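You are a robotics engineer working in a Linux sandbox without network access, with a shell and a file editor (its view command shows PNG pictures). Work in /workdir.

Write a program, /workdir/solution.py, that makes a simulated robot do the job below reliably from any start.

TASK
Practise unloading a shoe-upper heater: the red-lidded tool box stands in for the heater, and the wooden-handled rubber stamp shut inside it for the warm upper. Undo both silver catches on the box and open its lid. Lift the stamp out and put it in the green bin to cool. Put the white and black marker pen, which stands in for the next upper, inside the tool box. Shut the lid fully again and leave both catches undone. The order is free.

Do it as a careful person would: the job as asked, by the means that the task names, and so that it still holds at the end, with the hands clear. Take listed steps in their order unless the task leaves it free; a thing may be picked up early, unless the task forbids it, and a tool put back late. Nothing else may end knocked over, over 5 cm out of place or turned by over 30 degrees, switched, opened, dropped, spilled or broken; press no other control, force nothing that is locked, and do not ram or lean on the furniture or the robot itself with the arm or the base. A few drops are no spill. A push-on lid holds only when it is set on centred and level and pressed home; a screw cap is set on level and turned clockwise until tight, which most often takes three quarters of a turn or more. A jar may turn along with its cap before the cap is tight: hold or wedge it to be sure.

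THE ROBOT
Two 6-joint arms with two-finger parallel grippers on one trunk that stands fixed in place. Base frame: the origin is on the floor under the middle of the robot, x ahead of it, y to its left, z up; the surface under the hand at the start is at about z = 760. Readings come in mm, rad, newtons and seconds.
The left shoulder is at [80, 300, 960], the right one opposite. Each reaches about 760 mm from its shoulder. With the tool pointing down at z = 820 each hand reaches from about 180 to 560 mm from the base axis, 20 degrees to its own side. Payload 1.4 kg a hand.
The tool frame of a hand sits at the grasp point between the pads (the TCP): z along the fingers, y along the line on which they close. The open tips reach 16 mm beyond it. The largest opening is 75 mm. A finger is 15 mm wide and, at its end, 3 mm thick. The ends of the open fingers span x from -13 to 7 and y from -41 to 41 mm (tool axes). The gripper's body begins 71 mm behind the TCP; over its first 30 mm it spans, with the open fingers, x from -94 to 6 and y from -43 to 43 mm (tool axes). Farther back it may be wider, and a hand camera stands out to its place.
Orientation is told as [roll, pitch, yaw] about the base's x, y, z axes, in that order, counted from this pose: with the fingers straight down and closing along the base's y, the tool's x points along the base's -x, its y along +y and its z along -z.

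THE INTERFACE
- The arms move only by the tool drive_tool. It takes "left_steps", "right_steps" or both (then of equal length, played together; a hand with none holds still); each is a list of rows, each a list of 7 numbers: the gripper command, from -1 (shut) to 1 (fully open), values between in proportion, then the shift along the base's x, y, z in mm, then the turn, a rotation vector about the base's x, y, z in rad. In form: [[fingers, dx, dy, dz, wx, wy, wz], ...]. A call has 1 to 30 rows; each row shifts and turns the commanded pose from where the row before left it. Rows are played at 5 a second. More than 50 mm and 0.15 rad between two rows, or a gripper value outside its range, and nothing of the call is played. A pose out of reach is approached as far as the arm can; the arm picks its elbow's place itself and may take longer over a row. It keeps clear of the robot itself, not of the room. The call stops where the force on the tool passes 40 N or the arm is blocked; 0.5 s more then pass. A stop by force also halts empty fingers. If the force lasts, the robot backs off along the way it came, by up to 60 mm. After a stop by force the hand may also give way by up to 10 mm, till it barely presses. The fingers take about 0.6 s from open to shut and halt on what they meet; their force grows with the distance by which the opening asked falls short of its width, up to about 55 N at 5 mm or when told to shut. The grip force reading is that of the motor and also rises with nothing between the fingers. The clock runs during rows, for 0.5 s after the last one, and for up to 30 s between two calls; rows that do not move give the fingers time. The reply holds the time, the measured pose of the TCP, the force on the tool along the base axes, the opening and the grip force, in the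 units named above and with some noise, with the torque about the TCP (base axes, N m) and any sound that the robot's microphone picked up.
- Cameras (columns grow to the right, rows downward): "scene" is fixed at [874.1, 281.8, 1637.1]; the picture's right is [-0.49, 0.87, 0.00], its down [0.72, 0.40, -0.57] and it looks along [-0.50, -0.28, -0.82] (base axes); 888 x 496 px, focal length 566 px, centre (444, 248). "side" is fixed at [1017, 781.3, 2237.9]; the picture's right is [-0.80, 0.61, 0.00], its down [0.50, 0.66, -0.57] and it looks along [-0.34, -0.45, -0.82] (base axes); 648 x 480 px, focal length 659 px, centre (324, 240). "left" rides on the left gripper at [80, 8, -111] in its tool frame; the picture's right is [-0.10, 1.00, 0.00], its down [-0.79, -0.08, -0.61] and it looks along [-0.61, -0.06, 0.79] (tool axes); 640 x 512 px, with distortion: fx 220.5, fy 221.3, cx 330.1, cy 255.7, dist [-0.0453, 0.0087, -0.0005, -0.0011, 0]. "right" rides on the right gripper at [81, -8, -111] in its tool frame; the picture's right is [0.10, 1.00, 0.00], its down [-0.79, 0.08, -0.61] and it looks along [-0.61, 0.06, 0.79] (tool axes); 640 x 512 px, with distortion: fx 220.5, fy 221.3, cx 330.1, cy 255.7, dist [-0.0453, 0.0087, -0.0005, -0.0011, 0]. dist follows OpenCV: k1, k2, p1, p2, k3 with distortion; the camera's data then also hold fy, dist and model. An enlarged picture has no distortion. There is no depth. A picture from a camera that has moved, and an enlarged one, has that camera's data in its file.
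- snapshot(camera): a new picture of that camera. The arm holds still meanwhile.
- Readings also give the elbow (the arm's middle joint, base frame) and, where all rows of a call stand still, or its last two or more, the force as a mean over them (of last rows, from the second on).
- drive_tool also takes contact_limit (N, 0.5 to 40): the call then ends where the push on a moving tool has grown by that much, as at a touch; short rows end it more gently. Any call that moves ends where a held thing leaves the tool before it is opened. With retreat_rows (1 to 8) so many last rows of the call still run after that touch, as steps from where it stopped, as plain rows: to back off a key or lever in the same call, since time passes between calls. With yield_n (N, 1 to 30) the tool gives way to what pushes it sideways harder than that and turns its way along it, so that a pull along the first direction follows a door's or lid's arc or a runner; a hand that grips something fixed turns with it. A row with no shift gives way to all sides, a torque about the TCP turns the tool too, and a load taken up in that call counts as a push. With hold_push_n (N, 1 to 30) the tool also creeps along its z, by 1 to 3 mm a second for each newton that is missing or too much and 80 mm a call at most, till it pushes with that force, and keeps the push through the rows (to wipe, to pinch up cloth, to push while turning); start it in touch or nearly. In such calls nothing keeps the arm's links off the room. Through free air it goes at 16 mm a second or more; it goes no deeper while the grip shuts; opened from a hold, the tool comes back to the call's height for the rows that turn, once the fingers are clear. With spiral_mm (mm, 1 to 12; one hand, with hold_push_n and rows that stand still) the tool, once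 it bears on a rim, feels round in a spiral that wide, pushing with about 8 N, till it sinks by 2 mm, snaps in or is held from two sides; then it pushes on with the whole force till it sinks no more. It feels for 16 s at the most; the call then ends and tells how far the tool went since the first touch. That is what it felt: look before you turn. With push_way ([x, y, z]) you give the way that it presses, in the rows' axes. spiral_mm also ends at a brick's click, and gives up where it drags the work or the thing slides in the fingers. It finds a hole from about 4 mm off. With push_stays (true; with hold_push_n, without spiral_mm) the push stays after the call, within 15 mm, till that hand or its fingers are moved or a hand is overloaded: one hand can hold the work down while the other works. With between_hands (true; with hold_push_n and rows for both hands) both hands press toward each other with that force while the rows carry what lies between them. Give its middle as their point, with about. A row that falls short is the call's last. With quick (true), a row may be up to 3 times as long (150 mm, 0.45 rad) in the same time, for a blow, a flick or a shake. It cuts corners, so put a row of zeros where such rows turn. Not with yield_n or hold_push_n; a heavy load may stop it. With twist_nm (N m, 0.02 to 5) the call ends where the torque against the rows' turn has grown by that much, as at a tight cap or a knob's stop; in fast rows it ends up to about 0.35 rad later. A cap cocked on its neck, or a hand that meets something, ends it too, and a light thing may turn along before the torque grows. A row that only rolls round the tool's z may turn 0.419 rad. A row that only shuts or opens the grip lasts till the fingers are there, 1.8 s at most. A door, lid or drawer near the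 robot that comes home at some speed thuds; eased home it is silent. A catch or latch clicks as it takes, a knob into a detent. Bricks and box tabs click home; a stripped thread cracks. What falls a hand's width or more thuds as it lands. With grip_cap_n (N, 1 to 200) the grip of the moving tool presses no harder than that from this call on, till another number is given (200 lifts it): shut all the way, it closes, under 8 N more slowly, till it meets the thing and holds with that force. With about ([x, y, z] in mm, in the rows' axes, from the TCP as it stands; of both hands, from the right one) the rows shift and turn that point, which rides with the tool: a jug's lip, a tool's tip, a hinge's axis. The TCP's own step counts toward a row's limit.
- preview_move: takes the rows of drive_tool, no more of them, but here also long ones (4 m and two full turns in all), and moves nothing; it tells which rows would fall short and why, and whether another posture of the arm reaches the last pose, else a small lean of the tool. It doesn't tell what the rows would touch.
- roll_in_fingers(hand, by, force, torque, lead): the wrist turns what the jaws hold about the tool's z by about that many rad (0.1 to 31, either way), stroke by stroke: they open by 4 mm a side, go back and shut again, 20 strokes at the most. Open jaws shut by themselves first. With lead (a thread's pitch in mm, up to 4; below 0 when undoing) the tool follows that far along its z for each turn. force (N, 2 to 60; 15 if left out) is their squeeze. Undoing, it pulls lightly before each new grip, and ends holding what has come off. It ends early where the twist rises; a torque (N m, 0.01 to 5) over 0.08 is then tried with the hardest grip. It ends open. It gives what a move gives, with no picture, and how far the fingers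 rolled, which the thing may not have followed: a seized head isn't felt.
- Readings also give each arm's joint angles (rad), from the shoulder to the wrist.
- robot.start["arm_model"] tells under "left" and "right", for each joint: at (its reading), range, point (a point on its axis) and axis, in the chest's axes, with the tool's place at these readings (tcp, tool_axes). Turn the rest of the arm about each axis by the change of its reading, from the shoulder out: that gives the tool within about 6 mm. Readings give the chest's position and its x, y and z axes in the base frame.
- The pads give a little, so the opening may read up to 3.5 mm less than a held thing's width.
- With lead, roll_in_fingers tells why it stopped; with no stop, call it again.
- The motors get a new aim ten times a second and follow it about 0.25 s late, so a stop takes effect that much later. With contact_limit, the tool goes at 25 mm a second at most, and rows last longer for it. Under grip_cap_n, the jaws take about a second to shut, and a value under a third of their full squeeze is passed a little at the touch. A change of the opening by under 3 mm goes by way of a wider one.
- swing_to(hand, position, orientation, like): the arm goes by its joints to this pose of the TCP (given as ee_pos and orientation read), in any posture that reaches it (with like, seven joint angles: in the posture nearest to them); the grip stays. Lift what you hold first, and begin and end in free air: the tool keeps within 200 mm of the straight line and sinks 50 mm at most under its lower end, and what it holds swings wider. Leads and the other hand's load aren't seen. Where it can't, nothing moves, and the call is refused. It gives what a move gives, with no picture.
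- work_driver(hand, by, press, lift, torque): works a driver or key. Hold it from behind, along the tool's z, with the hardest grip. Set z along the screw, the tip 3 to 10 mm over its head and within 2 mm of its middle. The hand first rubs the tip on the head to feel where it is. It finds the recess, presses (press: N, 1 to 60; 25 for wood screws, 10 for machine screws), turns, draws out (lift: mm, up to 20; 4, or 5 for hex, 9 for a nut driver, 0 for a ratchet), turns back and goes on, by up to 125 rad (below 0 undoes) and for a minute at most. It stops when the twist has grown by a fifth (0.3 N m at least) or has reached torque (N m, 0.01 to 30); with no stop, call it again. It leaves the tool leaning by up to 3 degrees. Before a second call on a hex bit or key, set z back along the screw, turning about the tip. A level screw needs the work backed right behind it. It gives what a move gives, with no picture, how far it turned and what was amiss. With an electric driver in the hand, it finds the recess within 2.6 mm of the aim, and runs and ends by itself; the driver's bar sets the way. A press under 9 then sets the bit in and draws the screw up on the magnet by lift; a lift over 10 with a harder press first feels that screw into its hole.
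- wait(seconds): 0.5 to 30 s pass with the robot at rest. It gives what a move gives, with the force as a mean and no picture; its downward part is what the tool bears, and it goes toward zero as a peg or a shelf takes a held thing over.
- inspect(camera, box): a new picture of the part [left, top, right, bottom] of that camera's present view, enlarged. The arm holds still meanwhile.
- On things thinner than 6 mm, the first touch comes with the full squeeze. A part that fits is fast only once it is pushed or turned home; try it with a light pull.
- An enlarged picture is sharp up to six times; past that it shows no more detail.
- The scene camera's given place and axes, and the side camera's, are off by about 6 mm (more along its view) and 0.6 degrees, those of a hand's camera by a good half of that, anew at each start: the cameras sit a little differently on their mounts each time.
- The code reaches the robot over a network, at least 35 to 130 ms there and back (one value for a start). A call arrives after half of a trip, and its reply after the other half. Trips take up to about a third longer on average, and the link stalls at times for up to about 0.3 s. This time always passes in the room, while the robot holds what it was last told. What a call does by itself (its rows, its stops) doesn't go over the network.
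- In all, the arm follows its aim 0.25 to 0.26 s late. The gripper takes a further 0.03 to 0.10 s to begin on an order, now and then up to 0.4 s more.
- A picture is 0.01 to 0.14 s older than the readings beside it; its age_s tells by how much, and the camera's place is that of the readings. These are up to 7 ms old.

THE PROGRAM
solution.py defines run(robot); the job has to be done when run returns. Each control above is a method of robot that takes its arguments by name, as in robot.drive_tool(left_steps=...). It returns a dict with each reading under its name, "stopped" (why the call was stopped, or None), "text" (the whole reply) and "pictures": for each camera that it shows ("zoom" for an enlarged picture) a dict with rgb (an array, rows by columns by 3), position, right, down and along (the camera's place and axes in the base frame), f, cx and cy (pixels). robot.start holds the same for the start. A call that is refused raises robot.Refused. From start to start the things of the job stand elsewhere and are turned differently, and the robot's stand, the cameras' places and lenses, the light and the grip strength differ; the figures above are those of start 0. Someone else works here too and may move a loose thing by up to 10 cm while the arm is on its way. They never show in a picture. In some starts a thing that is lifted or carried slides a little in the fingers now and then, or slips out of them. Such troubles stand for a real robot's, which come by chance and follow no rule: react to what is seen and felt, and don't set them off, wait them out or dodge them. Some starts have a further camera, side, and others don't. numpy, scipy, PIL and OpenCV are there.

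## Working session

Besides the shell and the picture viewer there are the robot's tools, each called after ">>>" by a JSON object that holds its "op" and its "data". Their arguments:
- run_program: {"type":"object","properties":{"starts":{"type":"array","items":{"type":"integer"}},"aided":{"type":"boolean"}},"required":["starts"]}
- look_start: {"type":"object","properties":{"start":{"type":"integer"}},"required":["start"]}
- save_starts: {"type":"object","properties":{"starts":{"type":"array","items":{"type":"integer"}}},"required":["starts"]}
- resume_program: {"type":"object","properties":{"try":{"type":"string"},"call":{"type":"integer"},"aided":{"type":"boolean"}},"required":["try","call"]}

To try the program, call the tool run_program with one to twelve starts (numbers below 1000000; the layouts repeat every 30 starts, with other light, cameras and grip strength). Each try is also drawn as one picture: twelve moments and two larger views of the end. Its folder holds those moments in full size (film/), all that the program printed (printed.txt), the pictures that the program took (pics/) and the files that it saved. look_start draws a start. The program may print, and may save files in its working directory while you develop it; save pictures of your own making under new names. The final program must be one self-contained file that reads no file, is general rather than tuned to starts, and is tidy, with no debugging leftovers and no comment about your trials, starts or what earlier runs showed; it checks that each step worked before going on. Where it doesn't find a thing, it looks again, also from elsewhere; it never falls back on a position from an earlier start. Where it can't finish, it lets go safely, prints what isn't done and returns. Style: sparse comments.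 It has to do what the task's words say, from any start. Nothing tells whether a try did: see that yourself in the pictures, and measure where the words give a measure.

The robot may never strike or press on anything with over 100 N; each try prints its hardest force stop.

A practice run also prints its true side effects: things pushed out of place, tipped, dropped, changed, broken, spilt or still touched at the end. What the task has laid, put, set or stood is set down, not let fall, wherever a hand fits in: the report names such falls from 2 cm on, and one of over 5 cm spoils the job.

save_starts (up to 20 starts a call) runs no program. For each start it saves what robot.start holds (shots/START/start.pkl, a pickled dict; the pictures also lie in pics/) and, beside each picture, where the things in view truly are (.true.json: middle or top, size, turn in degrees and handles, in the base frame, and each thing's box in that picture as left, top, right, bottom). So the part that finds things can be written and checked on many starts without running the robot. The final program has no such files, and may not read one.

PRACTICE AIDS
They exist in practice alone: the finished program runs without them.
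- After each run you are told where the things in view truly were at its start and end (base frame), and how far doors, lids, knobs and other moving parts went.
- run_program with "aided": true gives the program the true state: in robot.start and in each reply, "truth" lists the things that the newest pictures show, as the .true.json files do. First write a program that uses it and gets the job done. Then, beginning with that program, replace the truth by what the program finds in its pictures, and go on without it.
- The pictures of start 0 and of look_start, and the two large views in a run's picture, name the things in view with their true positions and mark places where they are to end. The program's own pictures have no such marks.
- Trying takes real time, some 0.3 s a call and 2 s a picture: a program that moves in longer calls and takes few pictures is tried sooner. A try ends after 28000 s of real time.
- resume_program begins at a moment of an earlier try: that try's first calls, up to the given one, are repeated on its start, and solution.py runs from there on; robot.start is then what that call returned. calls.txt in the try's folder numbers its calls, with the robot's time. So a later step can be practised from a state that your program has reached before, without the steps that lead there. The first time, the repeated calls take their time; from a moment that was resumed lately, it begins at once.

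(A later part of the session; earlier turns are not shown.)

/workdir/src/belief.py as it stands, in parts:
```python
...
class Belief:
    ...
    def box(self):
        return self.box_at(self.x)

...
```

```bash
cd /workdir && cat src/rig.py src/lid.py
```

```text
FULL_OPENING = 75.0
FRICTION_LAG = np.radians([0.15, 0.45, 0.45, 0.35, 0.38, 0.3])
JOINT_STIFFNESS = np.array([80e3, 80e3, 80e3, 10e3, 10e3, 10e3])


class Trouble(Exception):
    """A step that didn't work."""


class Slip(Trouble):
    """A move that ended because something left the fingers."""


Held = namedtuple("Held", "shape in_tool")


def bulk_of(held):
    return held and np.c_[apply(held.in_tool, held.shape.balls[:, :3]), held.shape.balls[:, 3]]


def other(hand):
    return "left" if hand == "right" else "right"


def jacobian(hand, q):
    return slopes(lambda x: tool_pose(hand, x)[:3, 3], q)[1]


def gap_between(A, B):
    return np.linalg.norm(A[:3, 3] - B[:3, 3]), np.linalg.norm(turn_of(A[:3, :3] @ B[:3, :3].T))


def poses_between(A, B, step):
    shift, angle = gap_between(A, B)
    spin = turn_of(B[:3, :3] @ A[:3, :3].T)
    t = np.linspace(0, 1, int(max(shift / step, angle / 0.1)) + 2)[1:, None]
    return pose(turn(t * spin) @ A[:3, :3], (1 - t) * A[:3, 3] + t * B[:3, 3])


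def joints_between(hand, a, b, step):
    probe = tool_pose(hand, np.linspace(a, b, 9))
    shift, angle = 8 * np.max([gap_between(A, B) for A, B in zip(probe, probe[1:])], 0)
    return np.linspace(a, b, int(max(shift / step, angle / 0.135, np.abs(b - a)[:3].max() / 0.1)) + 2)[1:]


def eased(aims):
    """A way with its first and last leg cut finer, so that the soft arm doesn't swing about."""
    if len(aims) < 4 or np.array_equal(aims[0], aims[-1]):
        return aims
    return np.vstack([aims[0], 0.65 * aims[0] + 0.35 * aims[1], aims[1:-1],
                      aims[-1] + np.outer([0.45, 0.13, 0], aims[-2] - aims[-1])])


class Rig:
    """The robot seen through its calibration: it moves to true poses and takes placed pictures."""

    def __init__(self, robot):
        self.robot, self.now = robot, robot.start
        self.belief = Belief()
        self.fixed_cameras = [name for name in ("scene", "side") if name in robot.start["pictures"]]
        self.aim = {hand: self.reading(hand) for hand in SIDE}
        self.asked = {hand: FULL_OPENING for hand in SIDE}
        self.held = {hand: None for hand in SIDE}

    def reading(self, hand):
        return np.delete(self.now[hand + "_joint angles"], 2)

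    def opening(self, hand):
        return self.now[hand + "_opening"]

    def tool(self, hand):
        return self.belief.tool(hand, self.reading(hand))

    def joints(self, hand):
        return joints_for(hand, self.tool(hand))[0]

    def lag(self, hand):
        """How far the tool is held off its command."""
        return (tool_pose(hand, self.reading(hand)) - tool_pose(hand, self.aim[hand]))[:3, 3]

    def play(self, hand, aims, opening=None, **options):
        """Commands joint readings one after another, the fingers going evenly to a new opening."""
        aims = [self.aim[hand], *aims]
        aims = eased(np.vstack([aims[0]] + [joints_between(hand, a, b, 42) for a, b in zip(aims, aims[1:])]))[1:]
        opening = self.asked[hand] if opening is None else opening
        fingers = np.linspace(self.asked[hand], opening, len(aims) + 1)[1:] * 2 / FULL_OPENING - 1
        self.asked[hand] = opening
        for first in range(0, len(aims), 30):
            part = aims[first:first + 30]
            T = tool_pose(hand, np.vstack([self.aim[hand], part]))
            rows = np.c_[np.clip(fingers[first:first + 30], -1, 1), np.diff(T[:, :3, 3], axis=0),
                         turn_of(T[1:, :3, :3] @ np.swapaxes(T[:-1, :3, :3], 1, 2))]
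            self.now = self.robot.drive_tool(**{hand + "_steps": rows.tolist()}, **options)
            self.aim[hand], stop = part[-1], self.now["stopped"]
            if stop:
                self.aim_anew(hand)
                raise (Slip if "left the tool" in stop else Trouble)(stop)

    def aim_anew(self, hand):
        """A stop resets both commands, the moving arm's to a pose that isn't told; this one is set afresh."""
        self.aim = {arm: self.reading(arm) for arm in SIDE}
        readings = (np.asarray(self.now[hand + name]).tolist() for name in ("_ee_pos", "_orientation", "_joint angles"))
        with suppress(self.robot.Refused):
            self.now = self.robot.swing_to(hand=hand, **dict(zip(("position", "orientation", "like"), readings)))

    def track(self, hand, poses, push=None, opening=None):
        """Follows true poses, leading by the joints' friction and by the force to push with."""
        targets = np.array([self.belief.reading_for(hand, T) for T in poses])
        lead, aims = np.clip(self.aim[hand] - self.reading(hand), -FRICTION_LAG, FRICTION_LAG), []
        pushes = np.broadcast_to(np.zeros(3) if push is None else push, (len(targets), 3))
        for before, q, force in zip([self.reading(hand), *targets], targets, pushes):
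            lead = np.clip(lead + 2 * (q - before), -FRICTION_LAG, FRICTION_LAG)
            aims.append(q + lead + (force @ jacobian(hand, q) / JOINT_STIFFNESS if force.any() else 0))
        self.play(hand, aims, opening)

    def glide(self, hand, T, step=12, push=None, opening=None):
        self.track(hand, poses_between(self.tool(hand), T, step), push, opening)

    def settle(self, hand, T, within=1.5):
        """Works the tool onto a pose in free air."""
        target = self.belief.reading_for(hand, T)
        for _ in range(5):
            if gap_between(self.tool(hand), T)[0] < within:
                break
            miss = target - self.reading(hand)
            lead = self.aim[hand] + miss - target
            slack = (np.abs(miss) > 0.002) & (lead * np.sign(miss) < 0.6 * FRICTION_LAG)
            lead = np.where(slack, 0.6 * FRICTION_LAG * np.sign(miss), lead)
            self.play(hand, [target + np.clip(lead, -4 * FRICTION_LAG, 4 * FRICTION_LAG)])
        note(f"   settle {_} {gap_between(self.tool(hand), T)[0]:.1f}", level=2)

    def set_fingers(self, hand, opening, force=200):
        self.asked[hand] = opening
        for _ in range(3):
            with suppress(Slip):
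                return self.play(hand, [self.aim[hand]] * 3, grip_cap_n=force)

    def release(self, hand, opening):
        self.held[hand], self.asked[hand] = None, self.opening(hand)
        self.play(hand, [self.aim[hand]] * 4, opening)

    def look(self, camera, picture=None, calibrate=True):
        """A picture placed by the calibration, which the box and the gripper in it improve."""
        view = View(picture or self.picture(camera))
        if camera in SIDE and self.opening(camera) > FULL_OPENING - 1:
            self.belief.see_gripper(camera, view)
        camera_at = self.belief.camera_model(camera, view, self.reading(camera) if camera in SIDE else None)
        view.T = camera_at(self.belief.x)
        for hand in SIDE:
            hide_arm(view, *arm_balls(hand, self.joints(hand), self.opening(hand), bulk_of(self.held[hand])))
        view.fitted = calibrate and self.belief.see_box(camera, camera_at, view)
        view.T = camera_at(self.belief.x)
        note(view=view, camera=camera, rig=self)
        return view

    def picture(self, camera):
        if camera in SIDE:
            self.now = self.robot.wait(seconds=0.8)
        return self.robot.snapshot(camera=camera)["pictures"][camera]
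LID_RADIUS, LID_BALANCE, LID_WEIGHT = 208.0, 70.0, 3.4


def cheapest(options, complaint):
    """Of (costs, ...) tuples, the one with the lowest cost, with that cost's index in place of the costs."""
    costs, *rest = min(options, key=lambda option: option[0].min())
    note("   cheapest", complaint, [round(float(option[0].min()), 1) for option in options])
    if np.isinf(costs.min()):
        raise Trouble(complaint)
    return (costs.argmin(), *rest)


def catch_is_undone(scene, view, x):
    """Under the rim, a fastened catch shows bright against the dark body."""
    def brightness(across):
        points = np.stack(grid(x + np.array(across), [-104], np.arange(110, 120)), 1)
        return np.median(view.sample(view.project(apply(scene.box, points))).max(-1)) + 5

    contrast = brightness([-8, -4, 0, 4, 8]) / brightness([-32, -28, 28, 32])
    note("catch", x, round(contrast, 2), truth(scene))
    return contrast < 1.4


def undo_catch(scene, x):
    """Presses the catch's tab until it snaps out, then folds the catch down."""
    rig = scene.rig
    tilt, heading = grid([35, 45, 55, 65], np.arange(-30, 31, 10))
    stops = [[x, -150, 200], [x, -121, 158], [x, -121, 142], [x, -160, 160], [x, -127, 138], [x, -142, 104]]
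    moves = with_tip(leaning(tilt, heading)[:, None], np.array(stops))
    cost = np.abs(tilt - 45) / 20 + np.abs(heading) / 20
    k, hand = cheapest([(scene.space(hand).rate(scene.box @ moves, cost + 5 * (hand == "right")), hand) for hand in SIDE],
                       "a catch is out of reach")
    above, over, tab, aside, behind, down = moves[k]
    if catch_is_undone(scene, scene.come_to_box(hand, scene.box @ above), x):
        return
    rig.set_fingers(hand, 0, 10)
    for aim_y in (0, 3, -3, 5):
        rig.glide(hand, scene.box @ over)
        rig.look(hand)
        rig.settle(hand, scene.box @ shifted(over, [0, aim_y, 0]))
        pressed = scene.box @ shifted(tab, [0, aim_y, 0])
        rig.glide(hand, pressed, 6)
        with suppress(Trouble):  # the jolt of the snap can stop the arm
            for force in (3, 5, 6.5, 8, 10, 12):
                rig.track(hand, [pressed], scene.box[:3, :3] @ [0, -0.5 * (force - 3), -force])
                if apply(inverse(scene.box) @ rig.tool(hand), TIP)[1] < -135:
                    break
        note(f"snap {force}", apply(inverse(scene.box) @ rig.tool(hand), TIP))
        for T, step in ((aside, 20), (over, 20), (behind, 12), (down, 8), (above, 25)):
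            rig.glide(hand, scene.box @ T, step)
        scene.belief.loosen("box", [1, 1, 0.004])
        if catch_is_undone(scene, rig.look(hand), x):
            rig.set_fingers(hand, FULL_OPENING)
            return
    raise Trouble("a catch stays fastened")


def at_lid_edge(grip, angle, depth, opening, tilt=None):
    """The tool astride the lid's front wall, whose edge lies on the lower pad that far from its tip."""
    x, roll, low_heading, high_heading, high_tilt = grip
    if tilt is None:
        tilt = np.interp(angle, [4, 15, 45, 62, 72, 85], [72, 90, 92, 100, 100, 92])
        tilt = tilt + (high_tilt - 92) * ramp(angle, 85, 105)
    heading = low_heading + (high_heading - low_heading) * ramp(angle, 50, 105)
    R = euler("XZX", tilt - 90, heading, 0) @ leaning(90, 0, roll)
    pad = np.stack(np.broadcast_arrays(0, -np.sign(R[..., 2, 1]) * opening / 2, 16 - depth), -1)
    edge = np.stack(np.broadcast_arrays(x, HINGE[1] - LID_RADIUS, RIM_Z), -1)
    return with_tip(R, apply(lid_pose(np.radians(angle)), edge), pad)


class LidStroke:
    """One hand's way with the lid's edge round the hinge."""

    def __init__(self, scene, places, ends, low_tilt=None):
        self.scene, self.rig = scene, scene.rig
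        grips = np.array(grid(places, [90, -90], [-15, 0, 15, 30], np.arange(-20, 41, 10), [72, 80, 88]), float)
        x, roll, low_heading, high_heading, high_tilt = grips
        options = []
        for hand, widest in product(SIDE, ends):
            cost = ((x != 0) + (roll < 0) / 4 + (low_heading / 15) ** 2 + (high_heading / 30) ** 2
                    + ((high_heading - low_heading) / 30) ** 2 + (high_tilt - 72) / 30 + (105 - widest) / 7)
            for angle, depths, opening, tilt in ((widest, (-25, 28), 45, None), (62, (30,), 20, None), (30, (32,), 75, None),
                                                 (20, (20,), 75, low_tilt), (1, (-30, 10), 75, None)):
                space = scene.space(hand, np.radians(angle))
                space.opening = opening
                moves = np.stack([at_lid_edge(grips, angle, depth, opening, tilt) for depth in depths], 1)
                cost = cost + space.rate(scene.box @ moves, np.where(np.isinf(cost), np.inf, 0), arm_room=3) / 2
            options.append((cost, hand, widest))
        k, self.hand, self.widest = cheapest(options, "the lid is out of reach")
        self.grip, self.at_lip = grips[:, k], abs(x[k]) < 35
        note("stroke", self.hand, self.grip)

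    def pose(self, angle, depth, opening=FULL_OPENING, tilt=None, shift=(0, 0, 0)):
        return self.scene.box @ shifted(at_lid_edge(self.grip, angle, depth, opening, tilt), shift)

    def astride(self, depth):
        return self.pose(105, depth, 45, shift=[0, 0, -14 if self.at_lip else -18.5])

    def bearing(self, angle, ahead):
        """The force that holds the lid, sloping that much toward the hinge."""
        a = np.radians(angle)
        moment = LID_WEIGHT * np.sin(np.radians(LID_BALANCE) - a)
        return self.scene.box[:3, :3] @ [0, ahead, 1] * moment / (np.cos(a) + ahead * np.sin(a))

    def carry(self, angle, depth, opening=FULL_OPENING, ahead=0.0, tilt=None, share=1.0):
        """Moves with the lid's edge resting on the lower pad."""
        self.rig.glide(self.hand, self.pose(angle, depth, opening, tilt), 8, share * self.bearing(angle, ahead), opening)
        note_lid(self, ("carry", angle, depth))

    def pinch(self, force):
        self.rig.set_fingers(self.hand, 0, force)
        note_lid(self, "pinch")
        if self.rig.opening(self.hand) < 0.5:
            raise Trouble("the fingers don't hold the lid")

    def swing(self, angle, depth):
        """Moves with the lid's wall pinched. A pinch that thins as the wall turns in it stops a move, harmlessly."""
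        for _ in range(4):
            with suppress(Slip):
                T = self.pose(angle, depth, self.rig.opening(self.hand))
                self.rig.glide(self.hand, T, 6, self.bearing(angle, np.tan(np.radians(angle))))
                note_lid(self, ("swing", angle, depth))
                return

    def depth(self):
        """How far from its tip the lower pad meets the arc of the lid's edge."""
        T = inverse(self.scene.box) @ self.rig.tool(self.hand)
        tip = (apply(T, [0, -np.sign(T[2, 1]) * self.rig.opening(self.hand) / 2, 16]) - HINGE)[1:]
        depths = np.arange(0, 70)
        return depths[np.abs(np.linalg.norm(tip - np.outer(depths, T[1:3, 2]), axis=1) - LID_RADIUS).argmin()]

    def lift(self):
        """Raises the lid by its lip and slips the lower pad in under its edge."""
        rig, hand = self.rig, self.hand
        rig.glide(hand, self.pose(0, 0, shift=[0, -23, -11]))
        rig.look(hand)
        rig.settle(hand, self.pose(0, 0, shift=[0, -23, -11]))
        rig.glide(hand, self.pose(0, 0, shift=[0, -3, -10]), 6)
        inward = self.scene.box[:3, :3] @ [0, 1.3, 0]
        rig.track(hand, [self.pose(0, 0, shift=[0, -2, -8])], inward)
        rig.track(hand, [self.pose(0, 0, shift=[0, -2, z]) for z in (-3, 0)], inward + np.outer([1.5, 3], UP))
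        for angle in (4, 10, 20):
            a = np.radians(angle)
            push = self.bearing(angle, np.tan(a)) + inward * np.cos(a) - 1.3 * UP * np.sin(a)
            rig.glide(hand, self.pose(angle, -1), 10, push)
            note_lid(self, ("lift", angle))
            if not -22 < (rig.tool(hand) - self.pose(angle, -1))[2, 3] < 11:
                rig.glide(hand, self.pose(0, 0, shift=[0, -45, 3.6 * angle - 14]), 15)
                raise Trouble("the lid doesn't come up with the finger")
        self.carry(32, 14, ahead=0.5)
        depth = self.depth()
        if depth < 9:
            for angle in (20, 10, 4, 2):
                self.carry(angle, depth, ahead=np.tan(np.radians(angle)) + 0.2)
            self.ease_home(2, depth - 4)
            raise Trouble("the finger doesn't get past the lid's lip")

    def lay_back(self):
        """Pinches the lid's wall before it tips over, and takes it to its stop."""
        rig, hand, widest = self.rig, self.hand, self.widest
        for angle, opening, ahead in ((44, 58, 0.3), (54, 40, 0.1), (62, 24, 0)):
            self.carry(angle, np.clip(self.depth() + 2, 20, 40), opening, ahead)
        depth = np.clip(self.depth(), 26, 42)
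        self.pinch(9)
        for angle in (72, 80, (80 + widest) / 2, widest):
            self.swing(angle, np.interp(angle, [80, 100], [depth, 28]))
        rig.set_fingers(hand, 50)
        rig.glide(hand, self.pose(widest, -50, 35), 20)

    def draw_over(self):
        """Pinches the open lid's wall and draws it over its balance."""
        rig, hand = self.rig, self.hand
        rig.look(hand)
        rig.set_fingers(hand, 45)
        rig.settle(hand, self.astride(-35), 3)
        rig.glide(hand, self.astride(25))
        self.pinch(25)
        for angle in (100, 94, 86):
            self.swing(angle, 23)
        self.pinch(10)
        for angle in (75, 64, 56, 50):
            self.swing(angle, 23)
        rig.track(hand, [rig.tool(hand)], self.bearing(45, 0))
        rig.set_fingers(hand, FULL_OPENING)
        note_lid(self, "loose")

    def lower(self):
        """Lets the lid down on the lower pad, which only slides under the edge while it is steep."""
        scene = self.scene
        for angle, tilt in ((30, 75), (22, 56)):
            self.carry(angle, np.clip(self.depth(), 25, 65), tilt=tilt)
        self.carry(20, 24, tilt=55, ahead=0.2)
        scene.belief.reset("lid", np.radians(20), [0.05])
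        scene.place_box({camera: self.rig.picture(camera) for camera in ("scene", self.hand)})
        note("half", np.degrees(scene.belief.lid), truth(scene))
        ajar = 2 if self.at_lip else 1.2
        for angle, depth, tilt in ((14, 12, 58), (6, 8, 65), (ajar, 5, 70)):
            self.carry(angle, depth, tilt=tilt)
        self.ease_home(ajar, -7)

    def ease_home(self, ajar, depth):
        """Draws the pad out, bit by bit, until it can sink past the rim."""
        rig, hand = self.rig, self.hand
        for out in (0, 7, 15, 25):
            self.carry(ajar, depth - out, tilt=70, share=0.8)
            way = poses_between(rig.tool(hand), self.pose(0, depth - out + 1, tilt=70, shift=-9 * UP), 1.3)
            rig.track(hand, way, np.linspace(0.8 * self.bearing(ajar, 0), -0.7 * UP, len(way)))
            note_lid(self, "down")
            if rig.tool(hand)[2, 3] < way[-1, 2, 3] + 6:
                break
        rig.glide(hand, self.pose(0, -50))

    def leave(self):
        """Withdraws the hand if it is still at the lid, and looks how that stands."""
        rig, hand = self.rig, self.hand
        if self.depth():
            rig.set_fingers(hand, max(rig.asked[hand], 40))
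            rig.glide(hand, rig.tool(hand) @ pose(p=-(self.depth() + 40) * UP))
        rig.set_fingers(hand, FULL_OPENING)
        self.scene.read_lid(hand)


def open_lid(scene):
    stroke = LidStroke(scene, [0], [101, 95, 88, 82])
    scene.come_to_box(stroke.hand, stroke.pose(0, 0, shift=[0, -38, 27]))
    try:
        stroke.lift()
        stroke.lay_back()
    finally:
        stroke.leave()
    if not scene.lid_is_open:
        raise Trouble("the lid didn't open")


def shut_lid(scene):
    stroke = LidStroke(scene, [0, 20, -20, 65, -65, 155, -155], [105], 55)
    scene.reach(stroke.hand, stroke.astride(-35))
    try:
        stroke.draw_over()
        stroke.lower()
    finally:
        stroke.leave()
    if scene.lid_is_open:
        raise Trouble("the lid didn't shut")
```

```bash
cd /workdir && cat src/scene.py src/plan.py
```

```text
POSTURES = np.random.default_rng(2).uniform([-0.4, -0.4, 0.6, -1.3, 0.7, -1.7], [1.1, 1.3, 2.6, 1.4, 2.4, 1.7], (60000, 6))
GAZE = unit([0, -0.4, 1])
# Places to look from and at, in the frame of the box as it was found.
BOX_SIGHTS = [("left", [-60, -260, 380], [0, 0, 150]), ("left", [200, -260, 330], [0, 0, 150])]
BENCH_SIGHTS = [("right", [380, -60, 330], [240, 0, 40]), ("right", [310, 130, 330], [200, 130, 30])]
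MORE_SIGHTS = [("right", [220, 150, 340], [120, 200, 0]), ("right", [330, 20, 230], [340, 80, 0]),
               ("left", [30, -110, 330], [10, 10, 20]), ("right", [120, -30, 330], [20, 0, 0]),
               ("left", [150, -230, 250], [180, -130, 0])]


def inside(frame, half, T):
    return T is not None and (np.abs(apply(inverse(frame), T[:3, 3])[:2]) < half).all()


class Scene:
    """What is known of the box and the things round it."""

    def __init__(self, robot):
        self.rig = Rig(robot)
        self.belief = self.rig.belief
        self.where = {PEN: None, STAMP: None, BIN: None}
        self.lost_at = dict.fromkeys(self.where, np.zeros(2))
        self.set_down = {PEN: False, STAMP: False}
        self.home, self.bench_views = None, []

    @property
    def box(self):
        return self.belief.box

    @property
    def lid_is_open(self):
        return self.belief.lid > 1

    @property
    def box_is_aside(self):
        shift, angle = gap_between(self.box, self.home)
        return shift > 28 or angle > 0.2

    def stamp_is_in_bin(self):
        return self.where[BIN] is not None and inside(self.where[BIN], BIN_HALF - 8, self.where[STAMP])

    def pen_is_in_box(self):
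        return inside(self.box, BOX_HALF - 8, self.where[PEN])

    def containers(self, lid=None):
        blocks = box_blocks(self.box, self.belief.lid if lid is None else lid)
        if self.where[BIN] is not None:
            blocks += tub(shifted(self.where[BIN], -UP * BIN_HEIGHT / 2), BIN_HALF, 4, FLOOR, BIN_HEIGHT)
        return blocks

    def space(self, hand, lid=None, without=None, mate_joints=REST):
        """The room for an arm; the cluttered back of the bench counts as solid."""
        blocks, back = self.containers(lid), 290.0
        if lid and self.box_is_aside and not self.lid_is_open:
            blocks += box_blocks(self.home, lid)
        for shape in (PEN, STAMP):
            T, balls = self.where[shape], shape.balls
            if T is not None:
                back = max(back, apply(inverse(self.home), T[:3, 3])[1] + 70)
                if shape is not without:
                    blocks.append(block(T, (balls[:, :3] - balls[:, 3:]).min(0), (balls[:, :3] + balls[:, 3:]).max(0)))
        blocks.append(block(self.home, [-900, back, 0], [600, 900, 420]))
        return Space(self.rig, hand, blocks, mate_joints)

    def swing(self, hand, q):
        if np.abs(self.rig.joints(hand) - q).max() > 0.03:
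            self.space(hand, mate_joints=self.rig.joints(other(hand))).go(q)

    def reach(self, hand, T):
        """Takes one tool to a pose through free air, with the other arm out of the way."""
        self.swing(other(hand), REST)
        self.swing(hand, joints_for(hand, T)[0])

    def look_from(self, hand, eye, target):
        eye, target = apply(self.home, [eye, target])
        C = tool_pose(hand, POSTURES) @ CAMERA_MOUNT[hand]
        askew = np.arccos((unit(target - C[:, :3, 3]) * (C[:, :3, :3] @ GAZE)).sum(1))
        cost = (np.linalg.norm(C[:, :3, 3] - eye, axis=1) / 60 + (askew / 0.3) ** 2
                + np.linalg.norm((POSTURES - self.rig.joints(hand)) * JOINT_COST, axis=1))
        T = tool_pose(hand, POSTURES[np.argsort(cost)[:1000]])
        cost = self.space(hand).rate(T[:, None], np.sort(cost)[:1000], 45, 35)
        if np.isinf(cost.min()):
            raise Trouble("there is no place to look from")
        self.reach(hand, T[cost.argmin()])
        return self.rig.look(hand)

    def overview(self):
        return [self.rig.look(camera) for camera in self.rig.fixed_cameras]

    def take_box_at(self, place):
        self.belief.reset("box", place, [15, 15, 0.06])
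        for camera in self.rig.fixed_cameras + list(SIDE):
            self.rig.look(camera)
        self.home = self.box

    def come_to_box(self, hand, T):
        """Takes a tool near the shut box, makes sure that this still stands there, and gives the hand's view."""
        self.reach(hand, T)
        place = find_box([self.rig.look(camera, calibrate=False) for camera in self.rig.fixed_cameras])
        shift = 0 if place is None else np.linalg.norm(place[:2] - self.box[:2, 3])
        view = self.rig.look(hand, calibrate=shift < 50)
        note("come_to_box", round(shift), view.fitted)
        if shift > 30 and not view.fitted and not self.overview()[0].fitted:
            self.take_box_at(place)
            raise Trouble("the tool box is no longer where it was")
        return view

    def survey(self):
        rig = self.rig
        place = find_box([View(rig.picture(camera)) for camera in rig.fixed_cameras])
        if place is None:
            for hand in SIDE:
                rig.glide(hand, shifted(rig.tool(hand), (TABLE_Z + 260 - rig.tool(hand)[2, 3]) * UP), 25)
                rig.play(hand, [REST])
            place = find_box([View(rig.picture(camera)) for camera in rig.fixed_cameras + list(SIDE)])
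        if place is None:
            raise Trouble("the tool box can't be seen")
        self.take_box_at(place)
        self.bench_views = [self.look_from(*sight) for sight in BENCH_SIGHTS]
        for sight in BOX_SIGHTS:
            self.look_from(*sight)
        self.bench_views += self.overview()
        self.home = self.box
        for shape in (BIN, PEN):
            self.where[shape] = self.spot(shape, self.bench_views, apply(self.box, [200, 50, 0]), 350)
            note("survey", shape.name, off(self, shape))

    def spot(self, shape, views, middle, reach):
        blocks = box_blocks(self.box, self.belief.lid) if shape is BIN else self.containers()
        return find(shape, views, blocks + TRUNK, middle, reach, self.where[shape])

    def lose(self, shape, T):
        self.where[shape], self.lost_at[shape] = None, apply(inverse(self.home), T[:3, 3])[:2]

    def seek(self, shape):
        """Looks for a thing from one place after another, beginning where it was lost."""
        for sight in sorted(BENCH_SIGHTS + MORE_SIGHTS, key=lambda sight: np.linalg.norm(sight[2][:2] - self.lost_at[shape])):
            views = [self.look_from(*sight), self.rig.look("scene")]
            self.where[shape] = self.spot(shape, views, apply(self.home, [150, 30, 0]), 420)
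            note("seek", shape.name, off(self, shape))
            if self.where[shape] is not None:
                return
        raise Trouble(f"the {shape.name} can't be found")

    def look_again(self, hand, shapes, forget=True):
        """Finds things anew near where they were; a small one that isn't seen may be forgotten."""
        views = [self.rig.look(hand), self.rig.look("scene")]
        for shape in shapes:
            if self.where[shape] is not None:
                found = self.spot(shape, views, self.where[shape][:3, 3], 140)
                if found is not None:
                    self.where[shape] = found
                elif forget and shape is not BIN:
                    self.lose(shape, self.where[shape])
                note("again", shape.name, found is not None and off(self, shape))

    def bareness(self, points):
        """From 0 to 1, how surely the bench is bare at these points; the pen's own place counts as bare."""
        wood, count = 0.0, 0.05
        for view in self.bench_views:
            pixels = view.project(points)
            shown = view.shows(pixels) & np.isinf(first_hit(self.containers(0), view.eye, unit(points - view.eye)))
            wood, count = wood + shown * woodness(view.sample(pixels)), count + shown
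        return wood / count

    def place_box(self, pictures):
        """Finds the box anew after it may have been shifted."""
        for spread in ([3, 3, 0.012], [15, 15, 0.06]):
            self.belief.loosen("box", spread)
            if [self.rig.look(*shot).fitted for shot in pictures.items()][0]:
                break
        note("place_box", spread, truth(self))

    def read_lid(self, hand):
        """Tells from where the red is whether the lid is open or shut, and places the box anew."""
        pictures = {camera: self.rig.picture(camera) for camera in self.rig.fixed_cameras + [hand]}
        views = [self.rig.look(*shot, False) for shot in pictures.items()]
        red = []
        for angle in (0, LID_OPEN):
            points = apply(self.box @ lid_pose(angle), np.stack(grid(np.arange(-170, 171, 10), np.arange(-90, 50, 10), [155]), 1))
            red.append(np.concatenate([redness(view.sample(view.project(points)))[view.shows(view.project(points))]
                                       for view in views] + [[0]]).mean())
        self.belief.reset("lid", LID_OPEN * (red[1] > red[0]), [0.002])
        note("read_lid", np.round(red, 2).tolist())
        self.place_box(pictures)

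    def lid_is_ajar(self):
        """Measures the angle of the lowered lid."""
        self.belief.reset("lid", 0, [0.05])
        self.look_from(*BOX_SIGHTS[1])
        self.overview()
        angle = self.belief.lid
        note("ajar", np.degrees(angle).round(2))
        self.belief.reset("lid", 0, [0.002])
        return angle > np.radians(2.5)
TRUNK = [block(pose(), [-70, -450, 700], [185, 450, 872]), block(pose(), [-90, -40, 700], [0, 40, 1900])]
BENCH = block(pose(), [-2000, -2000, 0], [2000, 2000, TABLE_Z])
LOW_CLUTTER = 16.0
REST = np.array([-0.15, -0.15, 1.55, 1.25, np.pi / 2, 0.0])
DETOURS = np.random.default_rng(1).uniform([-0.4, -0.5, 0.7, -0.9, 1.0, -1.6], [1.0, 0.9, 2.3, 1.4, 2.1, 1.6], (500, 6))
JOINT_COST = np.array([1.0, 1.0, 0.8, 0.6, 0.5, 0.25])


def tub(T, half, wall, floor, height):
    (x, y), w = half, wall
    return [block(T, [-x, -y, 0], [x, y, floor]),
            block(T, [-x, -y, 0], [x, w - y, height]), block(T, [-x, y - w, 0], [x, y, height]),
            block(T, [-x, -y, 0], [w - x, y, height]), block(T, [x - w, -y, 0], [x, y, height])]


def box_blocks(box, angle):
    lid = box @ lid_pose(angle)
    return tub(box, BOX_HALF, 10, 4, RIM_Z) + [
        block(lid, [*-BOX_HALF, RIM_Z], [*BOX_HALF, LID_TOP]),
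        block(lid, [-86, -13, LID_TOP], [86, 13, 212]),
        block(lid, [-36, -115, 126], [36, -104, 134]),
        block(box, HINGE - [200, 5, 5], HINGE + [200, 5, 5]),
        *[block(box, [x - 17, -152, 84], [x + 17, -104, 144]) for x in CATCH_X]]


class Space:
    """The room that one arm has among solid blocks and the other arm."""

    def __init__(self, rig, hand, blocks, mate_joints):
        self.rig, self.hand, self.blocks = rig, hand, blocks + TRUNK + [BENCH]
        self.opening, self.load = rig.opening(hand), bulk_of(rig.held[hand])
        centres, radii = arm_balls(other(hand), mate_joints, FULL_OPENING)
        fingers = apply(tool_pose(other(hand), mate_joints), [-10, 0, -25])
        self.mate = np.vstack([np.c_[centres, radii + 25][radii > 20], [*fingers, 105]])

    def gaps(self, q):
        """The room left by the fingers with their load, and by the rest of the arm."""
        centres, radii = arm_balls(self.hand, q, self.opening, self.load)
        gap = distance_to(self.blocks, centres)
        for *centre, radius in self.mate:
            gap = np.minimum(gap, np.linalg.norm(centres - centre, axis=-1) - radius)
        near = FINGERS + (0 if self.load is None else len(self.load))
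        gap[..., near:] = np.minimum(gap[..., near:], centres[..., near:, 2] - TABLE_Z - LOW_CLUTTER)
        return (gap - radii)[..., :near].min(-1), (gap - radii)[..., near:].min(-1)

    def gap(self, q):
        return np.minimum(*self.gaps(q))

    def passes(self, a, b, margin):
        q = np.linspace(a, b, int(np.abs((b - a) * JOINT_COST).sum() / 0.05) + 3)
        gap = self.gap(q)
        gone = np.r_[0, np.cumsum(np.linalg.norm(np.diff(tool_pose(self.hand, q)[:, :3, 3], axis=0), axis=1))]
        needed = np.minimum(gap[0] + 0.12 * gone, gap[-1] + 0.12 * (gone[-1] - gone)) - 4
        return (gap >= np.minimum(needed, margin)).all()

    def route(self, start, goal, margin=35):
        """The shortest clear way through a fixed cloud of postures, checked lazily."""
        if self.passes(start, goal, margin):
            return [goal]
        ends = tool_pose(self.hand, np.array([start, goal]))[:, None]
        ways = np.array([up * UP - back * ends[..., :3, 2] for up in (0, 50, 120) for back in (0, 50, 120)][1:])
        near, slack = joints_for(self.hand, shifted(ends, ways).reshape(-1, 4, 4))
        nodes = np.vstack([start, goal, near[slack > 0.03], DETOURS[self.gap(DETOURS) > margin + 15]])
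        cost = np.linalg.norm((nodes[:, None] - nodes) * JOINT_COST, axis=-1) + 0.15
        cleared = set()
        for _ in range(400):
            before = csgraph.dijkstra(cost, indices=1, return_predecessors=True)[1]
            way = [0]
            while way[-1] != 1 and before[way[-1]] >= 0:
                way.append(before[way[-1]])
            for leg in set(zip(way, way[1:])) - cleared:
                if self.passes(nodes[leg[0]], nodes[leg[1]], margin):
                    cleared.add(leg)
                else:
                    cost[leg] = cost[leg[::-1]] = 0
            if way[-1] == 1 and cleared.issuperset(zip(way, way[1:])):
                return list(nodes[way[1:]])
        raise Trouble(f"the {self.hand} arm has no clear way")

    def go(self, goal):
        way = [self.rig.joints(self.hand)]
        way += self.route(way[0], goal)
        q = np.vstack([joints_between(self.hand, a, b, 30) for a, b in zip(way, way[1:])])
        self.rig.track(self.hand, tool_pose(self.hand, q))

    def rate(self, moves, cost, finger_room=-np.inf, arm_room=12):
        """The cost of each series of tool poses, raised where reach or room is short; only the cheapest are finite."""
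        q, slack = joints_for(self.hand, moves)
        slack = slack.min(-1)
        cost = np.where(slack > 0.06, cost + 4 * np.maximum(0.25 - slack, 0), np.inf)
        order, batch = np.argsort(cost)[:np.isfinite(cost).sum()], 1200 // moves.shape[1]
        total = np.full(len(cost), np.inf)
        for picks in (order[k:k + batch] for k in range(0, len(order), batch)):
            if cost[picks[0]] > total.min() + 1:
                break
            fingers, arm = (gap.min(-1) for gap in self.gaps(q[picks]))
            tight = np.maximum(arm_room + 20 - arm, 0) / 15 + np.maximum(finger_room + 8 - fingers, 0) / 8
            total[picks] = np.where((fingers > finger_room) & (arm > arm_room), cost[picks] + tight, np.inf)
        return total
```

```bash
cd /workdir && cat tools/ov.py && ls runs/039_start34/pics | head -40 && cat tools/prod.py && ./nn 39.24 | grep -v again | sed -n 1,140p
```

```text
from prod import *
# ov.py run n,n,n [cols] [w] : views with hidden mask outline
run=sys.argv[1]; ns=eval('['+sys.argv[2]+']'); ims=[]
for v in runviews(run):
    if v['n'] in ns:
        w=mkview(v); im=w.rgb.copy()
        cs,_=cv2.findContours(np.uint8(w.hidden),cv2.RETR_LIST,cv2.CHAIN_APPROX_NONE); cv2.drawContours(im,cs,-1,(0,200,255),1)
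        a,b,k=box_edges(apply(inverse(v['box']),w.eye),v['lid'])
        for p in w.project(apply(v['box'],a)): cv2.circle(im,(int(p[0]+.5),int(p[1]+.5)),1,(255,255,0),-1)
        cv2.putText(im,f"{v['n']} {v['camera']} {v['fitted']}",(5,25),0,0.8,(255,255,0),2); ims.append(im)
cols=int(sys.argv[3]) if len(sys.argv)>3 else 3; W=int(sys.argv[4]) if len(sys.argv)>4 else 540
save('/workdir/v/a.png',tile(ims,cols,(W,int(W*.8))))
000_left.json
000_left.png
000_right.json
000_right.png
000_scene.json
000_scene.png
000_side.json
000_side.png
001_scene.json
001_scene.png
002_side.json
002_side.png
003_scene.json
003_scene.png
004_side.json
004_side.png
006_left.json
006_left.png
008_right.json
008_right.png
014_right.json
014_right.png
017_right.json
017_right.png
022_left.json
022_left.png
026_left.json
026_left.png
027_scene.json
027_scene.png
028_side.json
028_side.png
032_left.json
032_left.png
033_scene.json
033_scene.png
036_scene.json
036_scene.png
037_side.json
037_side.png
from common import *
import os
def note(*a,level=1,**k): 
    if VERB[0]>=level and a: print(*a)
VERB=[0]
for m in ['cam','boxmodel','coll','belief','rig','plan','things','grasps','scene','lid','carry','job']:
    if os.path.exists(f'/workdir/src/{m}.py'): exec(compile(open(f'/workdir/src/{m}.py').read(),f'/workdir/src/{m}.py','exec'))
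def calib(s):
    B,log=pickle.load(open(f'/workdir/runs/008_start{s}/log.pkl','rb'))
    return B@pose(p=[0,-3.5,0]),log
def Q(r,h): return np.delete(r[h+'_joint angles'],2)
class Fake:
    def __init__(s,d): s.start=dict(d)
def fakejob(s):
    d,T=load(s); B=trueB(T); f=Fake(d)
    for h in SIDE: f.start[h+'_joint angles']=np.insert(REST,2,0)
    j=Scene(f); j.belief.reset('box',[*B[:2,3],np.arctan2(B[1,0],B[0,0])],[1,1,.01]); j.home=j.box; return j,d,T,B
def frame(t,z): return pose(turn([0,0,np.radians(t['yaw'])]),[*t['centre'][:2],z])
def fakescene(s):
    j,d,T,B=fakejob(s)
    j.where[PEN]=frame(T['marker pen'],769); j.where[BIN]=frame(T['counting bin'],795); j.where[STAMP]=B@pose(p=[50,0,43])
    j.bench_views=[View(d['pictures'][c]) for c in j.rig.fixed_cameras]
    return j
def off(*a): return ''
def truth(*a): return ''
def runviews(run,start=None):
    d=rundir(run)
    L=pickle.load(open(d+'/log.pkl','rb'))
    fs=sorted(f for f in glob.glob(d+'/pics/*.png') if not f.split('/')[-1].startswith('000'))
    snaps=[i for i,c in enumerate(L['calls']) if c[0] in('snapshot','inspect')]
    n0=min([int(os.path.basename(f)[:-5]) for f in glob.glob(d+'/[0-9]*.ckpt')]+[10**6])%10**6
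    fs=fs[-len(snaps):]; out=[]
    for v in L['views']:
        k=[j for j,i in enumerate(snaps) if i<=v['n']-n0 and L['calls'][i][1]['camera']==v['camera']]
        f=fs[k[-1]] if k else d+f"/pics/000_{v['camera']}.png"
        out.append(dict(v,file=f,call=L['calls'][snaps[k[-1]] if k else 0][2],now=[c[2] for c in L['calls'][:v['n']-n0+1] if 'left_opening' in c[2]][-1]))
    return out
def mkview(v):
    w=View(pic(v['file'])); w.T=v['T']
    for h in SIDE: hide_arm(w,*arm_balls(h,v['q'][h],v['op'][h],v.get('load',{}).get(h)))
    return w
def draw(im,w,shape,T,col):
    m=np.zeros(im.shape[:2],np.uint8)
    for pieces in shape.parts.values():
        m[:]=0
        for p in pieces: cv2.fillConvexPoly(m,cv2.convexHull(np.int32(w.project(apply(T,p))+.5)),1)
        cv2.drawContours(im,cv2.findContours(m,cv2.RETR_LIST,cv2.CHAIN_APPROX_NONE)[0],-1,col,1)
0 == checkpoint
24 green bin [299.5 -162.5 795] match 0.91 share 0.78 [8797]
24 green bin [299.8 -163.1 795] match 0.92 share 0.78 [8765]
24 survey green bin [306.9 -90 35] up 1.0 err [2.8 0.9 0] yaw -0
24 marker pen [546.4 -305.7 769] match 0.80 share 0.74 [1361]
24 survey marker pen [233.1 185.1 9] up 1.0 err [2.4 2.3 0] yaw -1
24 == checkpoint
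24 == checkpoint
29 come_to_box 8 True
29 catch 112.0 2.9 box [582.7 -9.7] -135.1 true [576 -11] -135.0 [0.1, 0.1, -0.0]
40 snap 8 [113.6 -155.7 109.5]
47 catch 112.0 0.83 box [583.6 -8.9] -135.1 true [577 -11] -135.0 [0.1, 80.0, -0.0]
53 come_to_box 17 True
53 catch -112.0 3.1 box [584 -8.9] -135.1 true [577 -11] -135.0 [0.1, 80.0, -0.0]
65 snap 8 [-109.2 -158.9 100.4]
72 catch -112.0 0.79 box [584 -7.5] -135.2 true [577 -11] -135.0 [80.0, 80.0, -0.0]
73 stroke left [0 -90 0 0 80]
78 come_to_box 12 True
86 settle 4 2.5
90 @ ('lift', 4) tip [-0.3 -103.1 134.6] depth 0 a 2.9 lag [-16.3 -46.9] 74.8 
91 @ ('lift', 10) tip [-1 -99.1 159.4] depth 0 a 9.8 lag [-6.5 -28.6] 74.8 
92 @ ('lift', 20) tip [-0.3 -90.3 189] depth 1 a 18.2 lag [-4.2 -26.4] 74.8 
93 @ ('carry', 32, 14) tip [-1.7 -55.7 233.1] depth 16 a 31.5 lag [-2.6 -30.8] 74.8 
94 @ ('carry', 44, (20)) tip [-1.5 -24.4 265.3] depth 23 a 42.5 lag [-3.6 -21.7] 57.6 
95 @ ('carry', 54, (25)) tip [-2.3 7 292.4] depth 27 a 52.8 lag [-2.9 -20.7] 40.5 
96 @ ('carry', 62, (29)) tip [-2.6 36.5 307.7] depth 40 a 58.4 lag [-1 -18.4] 24.1 
97 @ pinch tip [-2.8 36.6 308.9] depth 38 a 59.1 lag [-0.5 -19.5] 19.6 
98 stopped stopped in row 10 (left hand): the held thing left the tool; the commanded pose is now the measured one
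100 @ ('swing', 72, (40.0)) tip [-3.1 77.3 330.7] depth 5 a 80.7 lag [-5.1 5.8] 7.8 
101 @ ('swing', 80, (40.0)) tip [-3.4 105.9 333.5] depth 14 a 86.2 lag [-4.5 5.9] 7.7 
102 @ ('swing', 87.5, (35.5)) tip [-5 126.9 334.5] depth 17 a 91.1 lag [-6.2 6.7] 7.7 
103 @ ('swing', 95, (31.0)) tip [-6 148.1 234.4] depth 69 a 79.7 lag [-10.3 -88.3] 7.7 
105 stopped stopped in row 16 (left hand): the arm was blocked; the commanded pose is now the measured one
113 read_lid [0.0, 1.0]
113 place_box [3, 3, 0.012] box [585.6 -13] -134.6 true [578 -12] -135.0 [80.0, 80.0, 105.0]
113 TROUBLE stopped in row 16 (left hand): the arm was blocked; the commanded pose is now the measured one
113 == checkpoint
118 stamp [232.3 -328.1 776] match 0.82 share 0.13 [167, 319, 256]
118 stamp [551.9 -47 803] match 0.77 share 0.79 [1478, 513, 719]
118 seek stamp [47.8 -0.1 43] up 1.0 err [9.9 1 0] yaw 2
118 == checkpoint
118 grasp right 6796 [-3 -5.2 23.2] z [-1.5 2.1 -9.7] y [-8.9 4 2.2]
123 green bin [307.2 -161.4 795] match 0.88 share 0.31 [1956]
123 green bin [307.4 -160.4 795] match 0.88 share 0.31 [1876]
123 stamp [552.6 -47 803] match 0.74 share 0.75 [1791, 839, 975]
123 stamp [551.9 -46.3 803] match 0.73 share 0.74 [1778]
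123 grasp right 6796 [-3 -5.2 23.2] z [-1.5 2.1 -9.7] y [-8.9 4 2.2]
128 green bin [307.7 -161.1 795] match 0.80 share 0.10 [732]
128 green bin [308.7 -160.4 795] match 0.81 share 0.11 [709]
128 stamp [551.2 -47.7 803] match 0.72 share 0.72 [1730, 993, 1195]
128 stamp [551.4 -47.8 803] match 0.72 share 0.72 [1725]
128 grasp right 6796 [-3 -5.2 23.2] z [-1.5 2.1 -9.7] y [-8.9 4 2.2]
133 settle 4 0.9
134 down [-0.3 -1 1.7]
135 gripped 29.3 [-1.4 -0.7 -2]
136 == checkpoint
136 place [300.1 -94.4 43] z [-2.4 1 -9.7] y [-9.6 -1.6 2.2]
140 green bin [301.9 -161 795] match 0.78 share 0.55 [2617]
140 green bin [302 -161.6 795] match 0.78 share 0.55 [2756]
140 place [304.9 -97.5 43] z [-2.4 1 -9.7] y [-9.6 -1.6 2.2]
144 green bin [302.2 -161.1 795] match 0.82 share 0.54 [2976]
144 green bin [301.5 -161.1 795] match 0.83 share 0.55 [3120]
144 place [304.9 -98.2 43] z [-2.4 1 -9.7] y [-9.6 -1.6 2.2]
149 settle 4 1.4
151 set down [-1.6 -1.4 -4.1] [-2.8 -0.9 0.5]
158 green bin [301.5 -162.1 795] match 0.76 share 0.70 [3359]
158 green bin [302 -161.9 795] match 0.76 share 0.70 [3342]
158 stamp [301.2 -161.8 803] match 0.71 share 0.64 [1650, 881, 1190]
158 stamp [353.1 -91.7 787] match 0.58 share 0.07 [190, 158, 193]
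158 stamp [300.8 -161.1 803] match 0.71 share 0.63 [1561]
158 == checkpoint
158 == checkpoint
158 grasp right 45500 [-16.9 0 24.7] z [-5.3 3.6 -7.7] y [-5.6 -8.3 0]
162 green bin [304.3 -161.3 795] match 0.77 share 0.24 [1198]
162 green bin [302.9 -164.9 795] match 0.75 share 0.21 [1131]
162 marker pen [549.4 -308.5 769] match 0.65 share 0.54 [399]
162 marker pen [558.3 -307.1 769] match 0.66 share 0.52 [368]
162 grasp right 45500 [-16.9 0 24.7] z [-5.3 3.7 -7.7] y [-5.7 -8.2 0]
167 green bin [308.3 -159.9 795] match 0.75 share 0.10 [613]
167 green bin [308.3 -160.8 795] match 0.75 share 0.11 [597]
167 marker pen [563.4 -302.4 769] match 0.55 share 0.51 [332]
167 marker pen [719.8 -345.7 769] match 0.58 share 0.12 [72]
167 marker pen [557.7 -304.1 769] match 0.53 share 0.49 [306]
167 grasp right 45500 [-16.9 0 24.7] z [-5.3 3.7 -7.7] y [-5.7 -8.2 0]
170 down [-0.8 -0.2 -1.5]
171 gripped 15.7 [-0.1 -1 -1.3]
172 == checkpoint
172 handover [(16), (10), (-90), (0), (20.0)] [(130), (-20), (190), (160), (0), (40)]
184 taken 17.0 15.6 [-2.2 -0.7 1.7] [-0.7 -0.9 -5.8]
187 == checkpoint
187 place [50 30 22.7] z [1.8 4.9 -8.5] y [0.1 8.7 5]
192 green bin [313.4 -130.6 795] match 0.68 share 0.09 [340]
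192 green bin [311.9 -160.1 795] match 0.65 share 0.09 [304]
192 place [50 30 22.7] z [1.8 4.9 -8.5] y [0.1 8.7 5]
196 green bin [308.4 -160 795] match 0.71 share 0.07 [359]
196 green bin [310.6 -157.2 795] match 0.72 share 0.08 [360]
196 place [50 30 22.7] z [1.8 4.9 -8.5] y [0.1 8.7 5]
201 settle 4 1.2
203 set down [-0.2 0.8 0.7] [3.9 -5.5 17.3]
210 green bin [314.6 -131.2 795] match 0.66 share 0.09 [317]
210 green bin [313.7 -157.1 795] match 0.65 share 0.09 [297]
210 marker pen [602.5 -90.1 773] match 0.73 share 0.84 [994]
210 == checkpoint
210 == checkpoint
210 stroke right [155 90 15 40 72]
220 settle 4 5.9
222 @ pinch tip [137 185.5 333.6] depth 25 a 105.9 lag [-0.6 10.7] 0.1 
229 read_lid [0.22, 0.5]
229 place_box [15, 15, 0.06] box [585.5 -12.8] -134.7 true [556.7 62.8] -144.0 [80.0, 80.0, 105.0]
229 TROUBLE the fingers don't hold the lid
229 == checkpoint
229 stroke right [155 90 15 40 72]
236 @ pinch tip [139.6 185.7 327.4] depth 20 a 107.4 lag [-0.4 4.3] 0.0 
243 read_lid [0.0, 0.79]
243 place_box [15, 15, 0.06] box [590.7 54.1] -134.6 true [585 56] -135.0 [80.0, 80.0, 105.0]
243 TROUBLE the fingers don't hold the lid
243 == checkpoint
243 stroke left [0 -90 0 0 88]
250 @ pinch tip [-2.6 179.2 322] depth 12 a 107.1 lag [-4.1 0.6] 13.4 
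251 @ ('swing', 100, 23) tip [-4.5 150.4 399.5] depth 69 a 84.9 lag [-7.8 59.8] 12.2 
252 @ ('swing', 94, 23) tip [-4.5 141.1 328.3] depth 0 a 99.7 lag [0.9 -8.2] 12.2 
253 @ ('swing', 86, 23) tip [-3.1 114.6 331.2] depth 37 a 82.1 lag [3.2 -3.6] 11.1 
254 @ pinch tip [-2.5 113.9 330.6] depth 42 a 80.6 lag [2.6 -4.2] 11.1 
255 @ ('swing', 75, 23) tip [-2.3 73.9 327.2] depth 28 a 73.3 lag [1.7 -2.4] 11.1 
256 @ ('swing', 64, 23) tip [-1.8 36.2 316.2] depth 17 a 65.4 lag [1.2 -2.7] 11.7 
257 @ ('swing', 56, 23) tip [-0.7 12.8 304.3] depth 14 a 59.0 lag [2.3 -0.2] 13.1 
258 @ ('swing', 50, 23) tip [-0.5 -4.1 293] depth 13 a 53.7 lag [2.3 -1.6] 13.7 
260 @ loose tip [-1.6 -1.3 268.3] depth 49 a 41.5 lag [0.8 -20] 74.9 
261 @ ('carry', 30, (49)) tip [-0.3 -25 215.2] depth 51 a 30.0 lag [-4.5 -35.9] 74.9 
262 @ ('carry', 22, (51)) tip [-0.7 -41.1 181.7] depth 51 a 24.1 lag [-8.7 -15.7] 74.9 
263 @ ('carry', 20, 24) tip [1.2 -65.4 184.1] depth 27 a 21.2 lag [-4.7 -22.5] 74.9 
266 place_box [3, 3, 0.012] box [591.4 54.2] -134.3 true [584.7 53.6] -134.0 [80.0, 80.0, 21.8]
266 half 20.548659926000685 box [591.4 54.2] -134.3 true [584.7 53.6] -134.0 [80.0, 80.0, 21.8]
267 @ ('carry', 14, 12) tip [0.1 -82.2 170.9] depth 15 a 15.2 lag [-6.6 -25] 74.9 
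268 @ ('carry', 6, 8) tip [0.8 -90.3 149.3] depth 10 a 8.1 lag [-7 -16.1] 74.9 
269 @ ('carry', 2, 5) tip [1.3 -92.1 137.7] depth 10 a 4.7 lag [-4.5 -16.5] 74.9 
270 @ ('carry', 2, -7) tip [2.3 -107 133] depth 0 a 2.4 lag [-5.2 -23.8] 74.9 
271 @ down tip [1.8 -111.9 109.9] depth 0 a -3.7 lag [1.9 5.8] 74.9 
277 read_lid [0.95, 0.02]
277 place_box [3, 3, 0.012] box [591 55.1] -134.3 true [584.7 53.6] -134.0 [80.0, 80.0, -0.0]
```

```bash
cd /workdir && for f in runs/0{2,3}*/notes.txt; do grep -H " catch " $f; done | python3 -c "
import sys,re
rows=[]
for l in sys.stdin:
    m=re.search(r'runs/(\S+)/notes.txt:(\d+) catch (\S+) (\S+) box.*\[([-\d.]+), ([-\d.]+), ([-\d.]+)\]',l)
    if m:
        x=float(m[3]); st=float(m[5]) if x<0 else float(m[6])
        rows.append((m[1],int(m[2]),x,float(m[4]),st))
import numpy as np
f=[r for r in rows if r[4]<20]; u=[r for r in rows if r[4]>=20]
print(len(f),len(u))
print(sorted(f,key=lambda r:r[3])[:25]); print(sorted(u,key=lambda r:-r[3])[:15])
"
```

```text
97 227
[('039_start34', 56, -112.0, 1.22, 0.1), ('039_start34', 86, -112.0, 1.24, 0.0), ('039_start34', 115, -112.0, 1.24, 0.0), ('039_start34', 153, -112.0, 1.24, 0.1), ('039_start34', 225, -112.0, 1.27, 0.0), ('039_start34', 183, -112.0, 1.33, 0.1), ('027_start4', 14, 112.0, 1.93, 0.1), ('036_start27', 89, 112.0, 1.98, 0.0), ('034_start27', 86, 112.0, 2.01, 0.0), ('036_start87', 90, 112.0, 2.04, 0.0), ('039_start34', 33, 112.0, 2.14, 0.1), ('035_start57', 103, 112.0, 2.27, 0.0), ('034_start27', 110, -112.0, 2.37, 0.0), ('027_start4', 31, -112.0, 2.42, 0.1), ('036_start27', 107, -112.0, 2.49, 0.0), ('035_start57', 126, -112.0, 2.55, 0.0), ('035_start24', 39, 112.0, 2.58, 0.1), ('039_start34', 267, -112.0, 2.61, 0.0), ('036_start87', 111, -112.0, 2.64, 0.0), ('032_start14', 14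, 112.0, 2.71, 0.1), ('023_start1', 46, 112.0, 2.72, 0.1), ('027_start2', 46, 112.0, 2.84, 0.1), ('023_start1', 64, -112.0, 2.88, 0.1), ('039_start24', 29, 112.0, 2.9, 0.1), ('032_start12', 14, 112.0, 2.92, 0.1)]
[('034_start27', 105, 112.0, 0.95, 80.0), ('034_start27', 478, 112.0, 0.95, 80.0), ('035_start57', 121, 112.0, 0.95, 80.0), ('034_start27', 348, 112.0, 0.94, 80.0), ('027_start7', 175, 112.0, 0.93, 80.0), ('036_start27', 294, 112.0, 0.93, 80.0), ('036_start87', 106, 112.0, 0.93, 79.5), ('036_start26', 208, 112.0, 0.92, 80.0), ('032_start13', 205, 112.0, 0.91, 80.0), ('032_start14', 209, 112.0, 0.91, 80.0), ('032_start7', 202, 112.0, 0.91, 80.0), ('034_start15', 211, 112.0, 0.91, 80.0), ('035_start26', 342, 112.0, 0.91, 80.0), ('036_start87', 276, 112.0, 0.91, 80.0), ('020_start0', 233, 112.0, 0.9, 80.0)]
```

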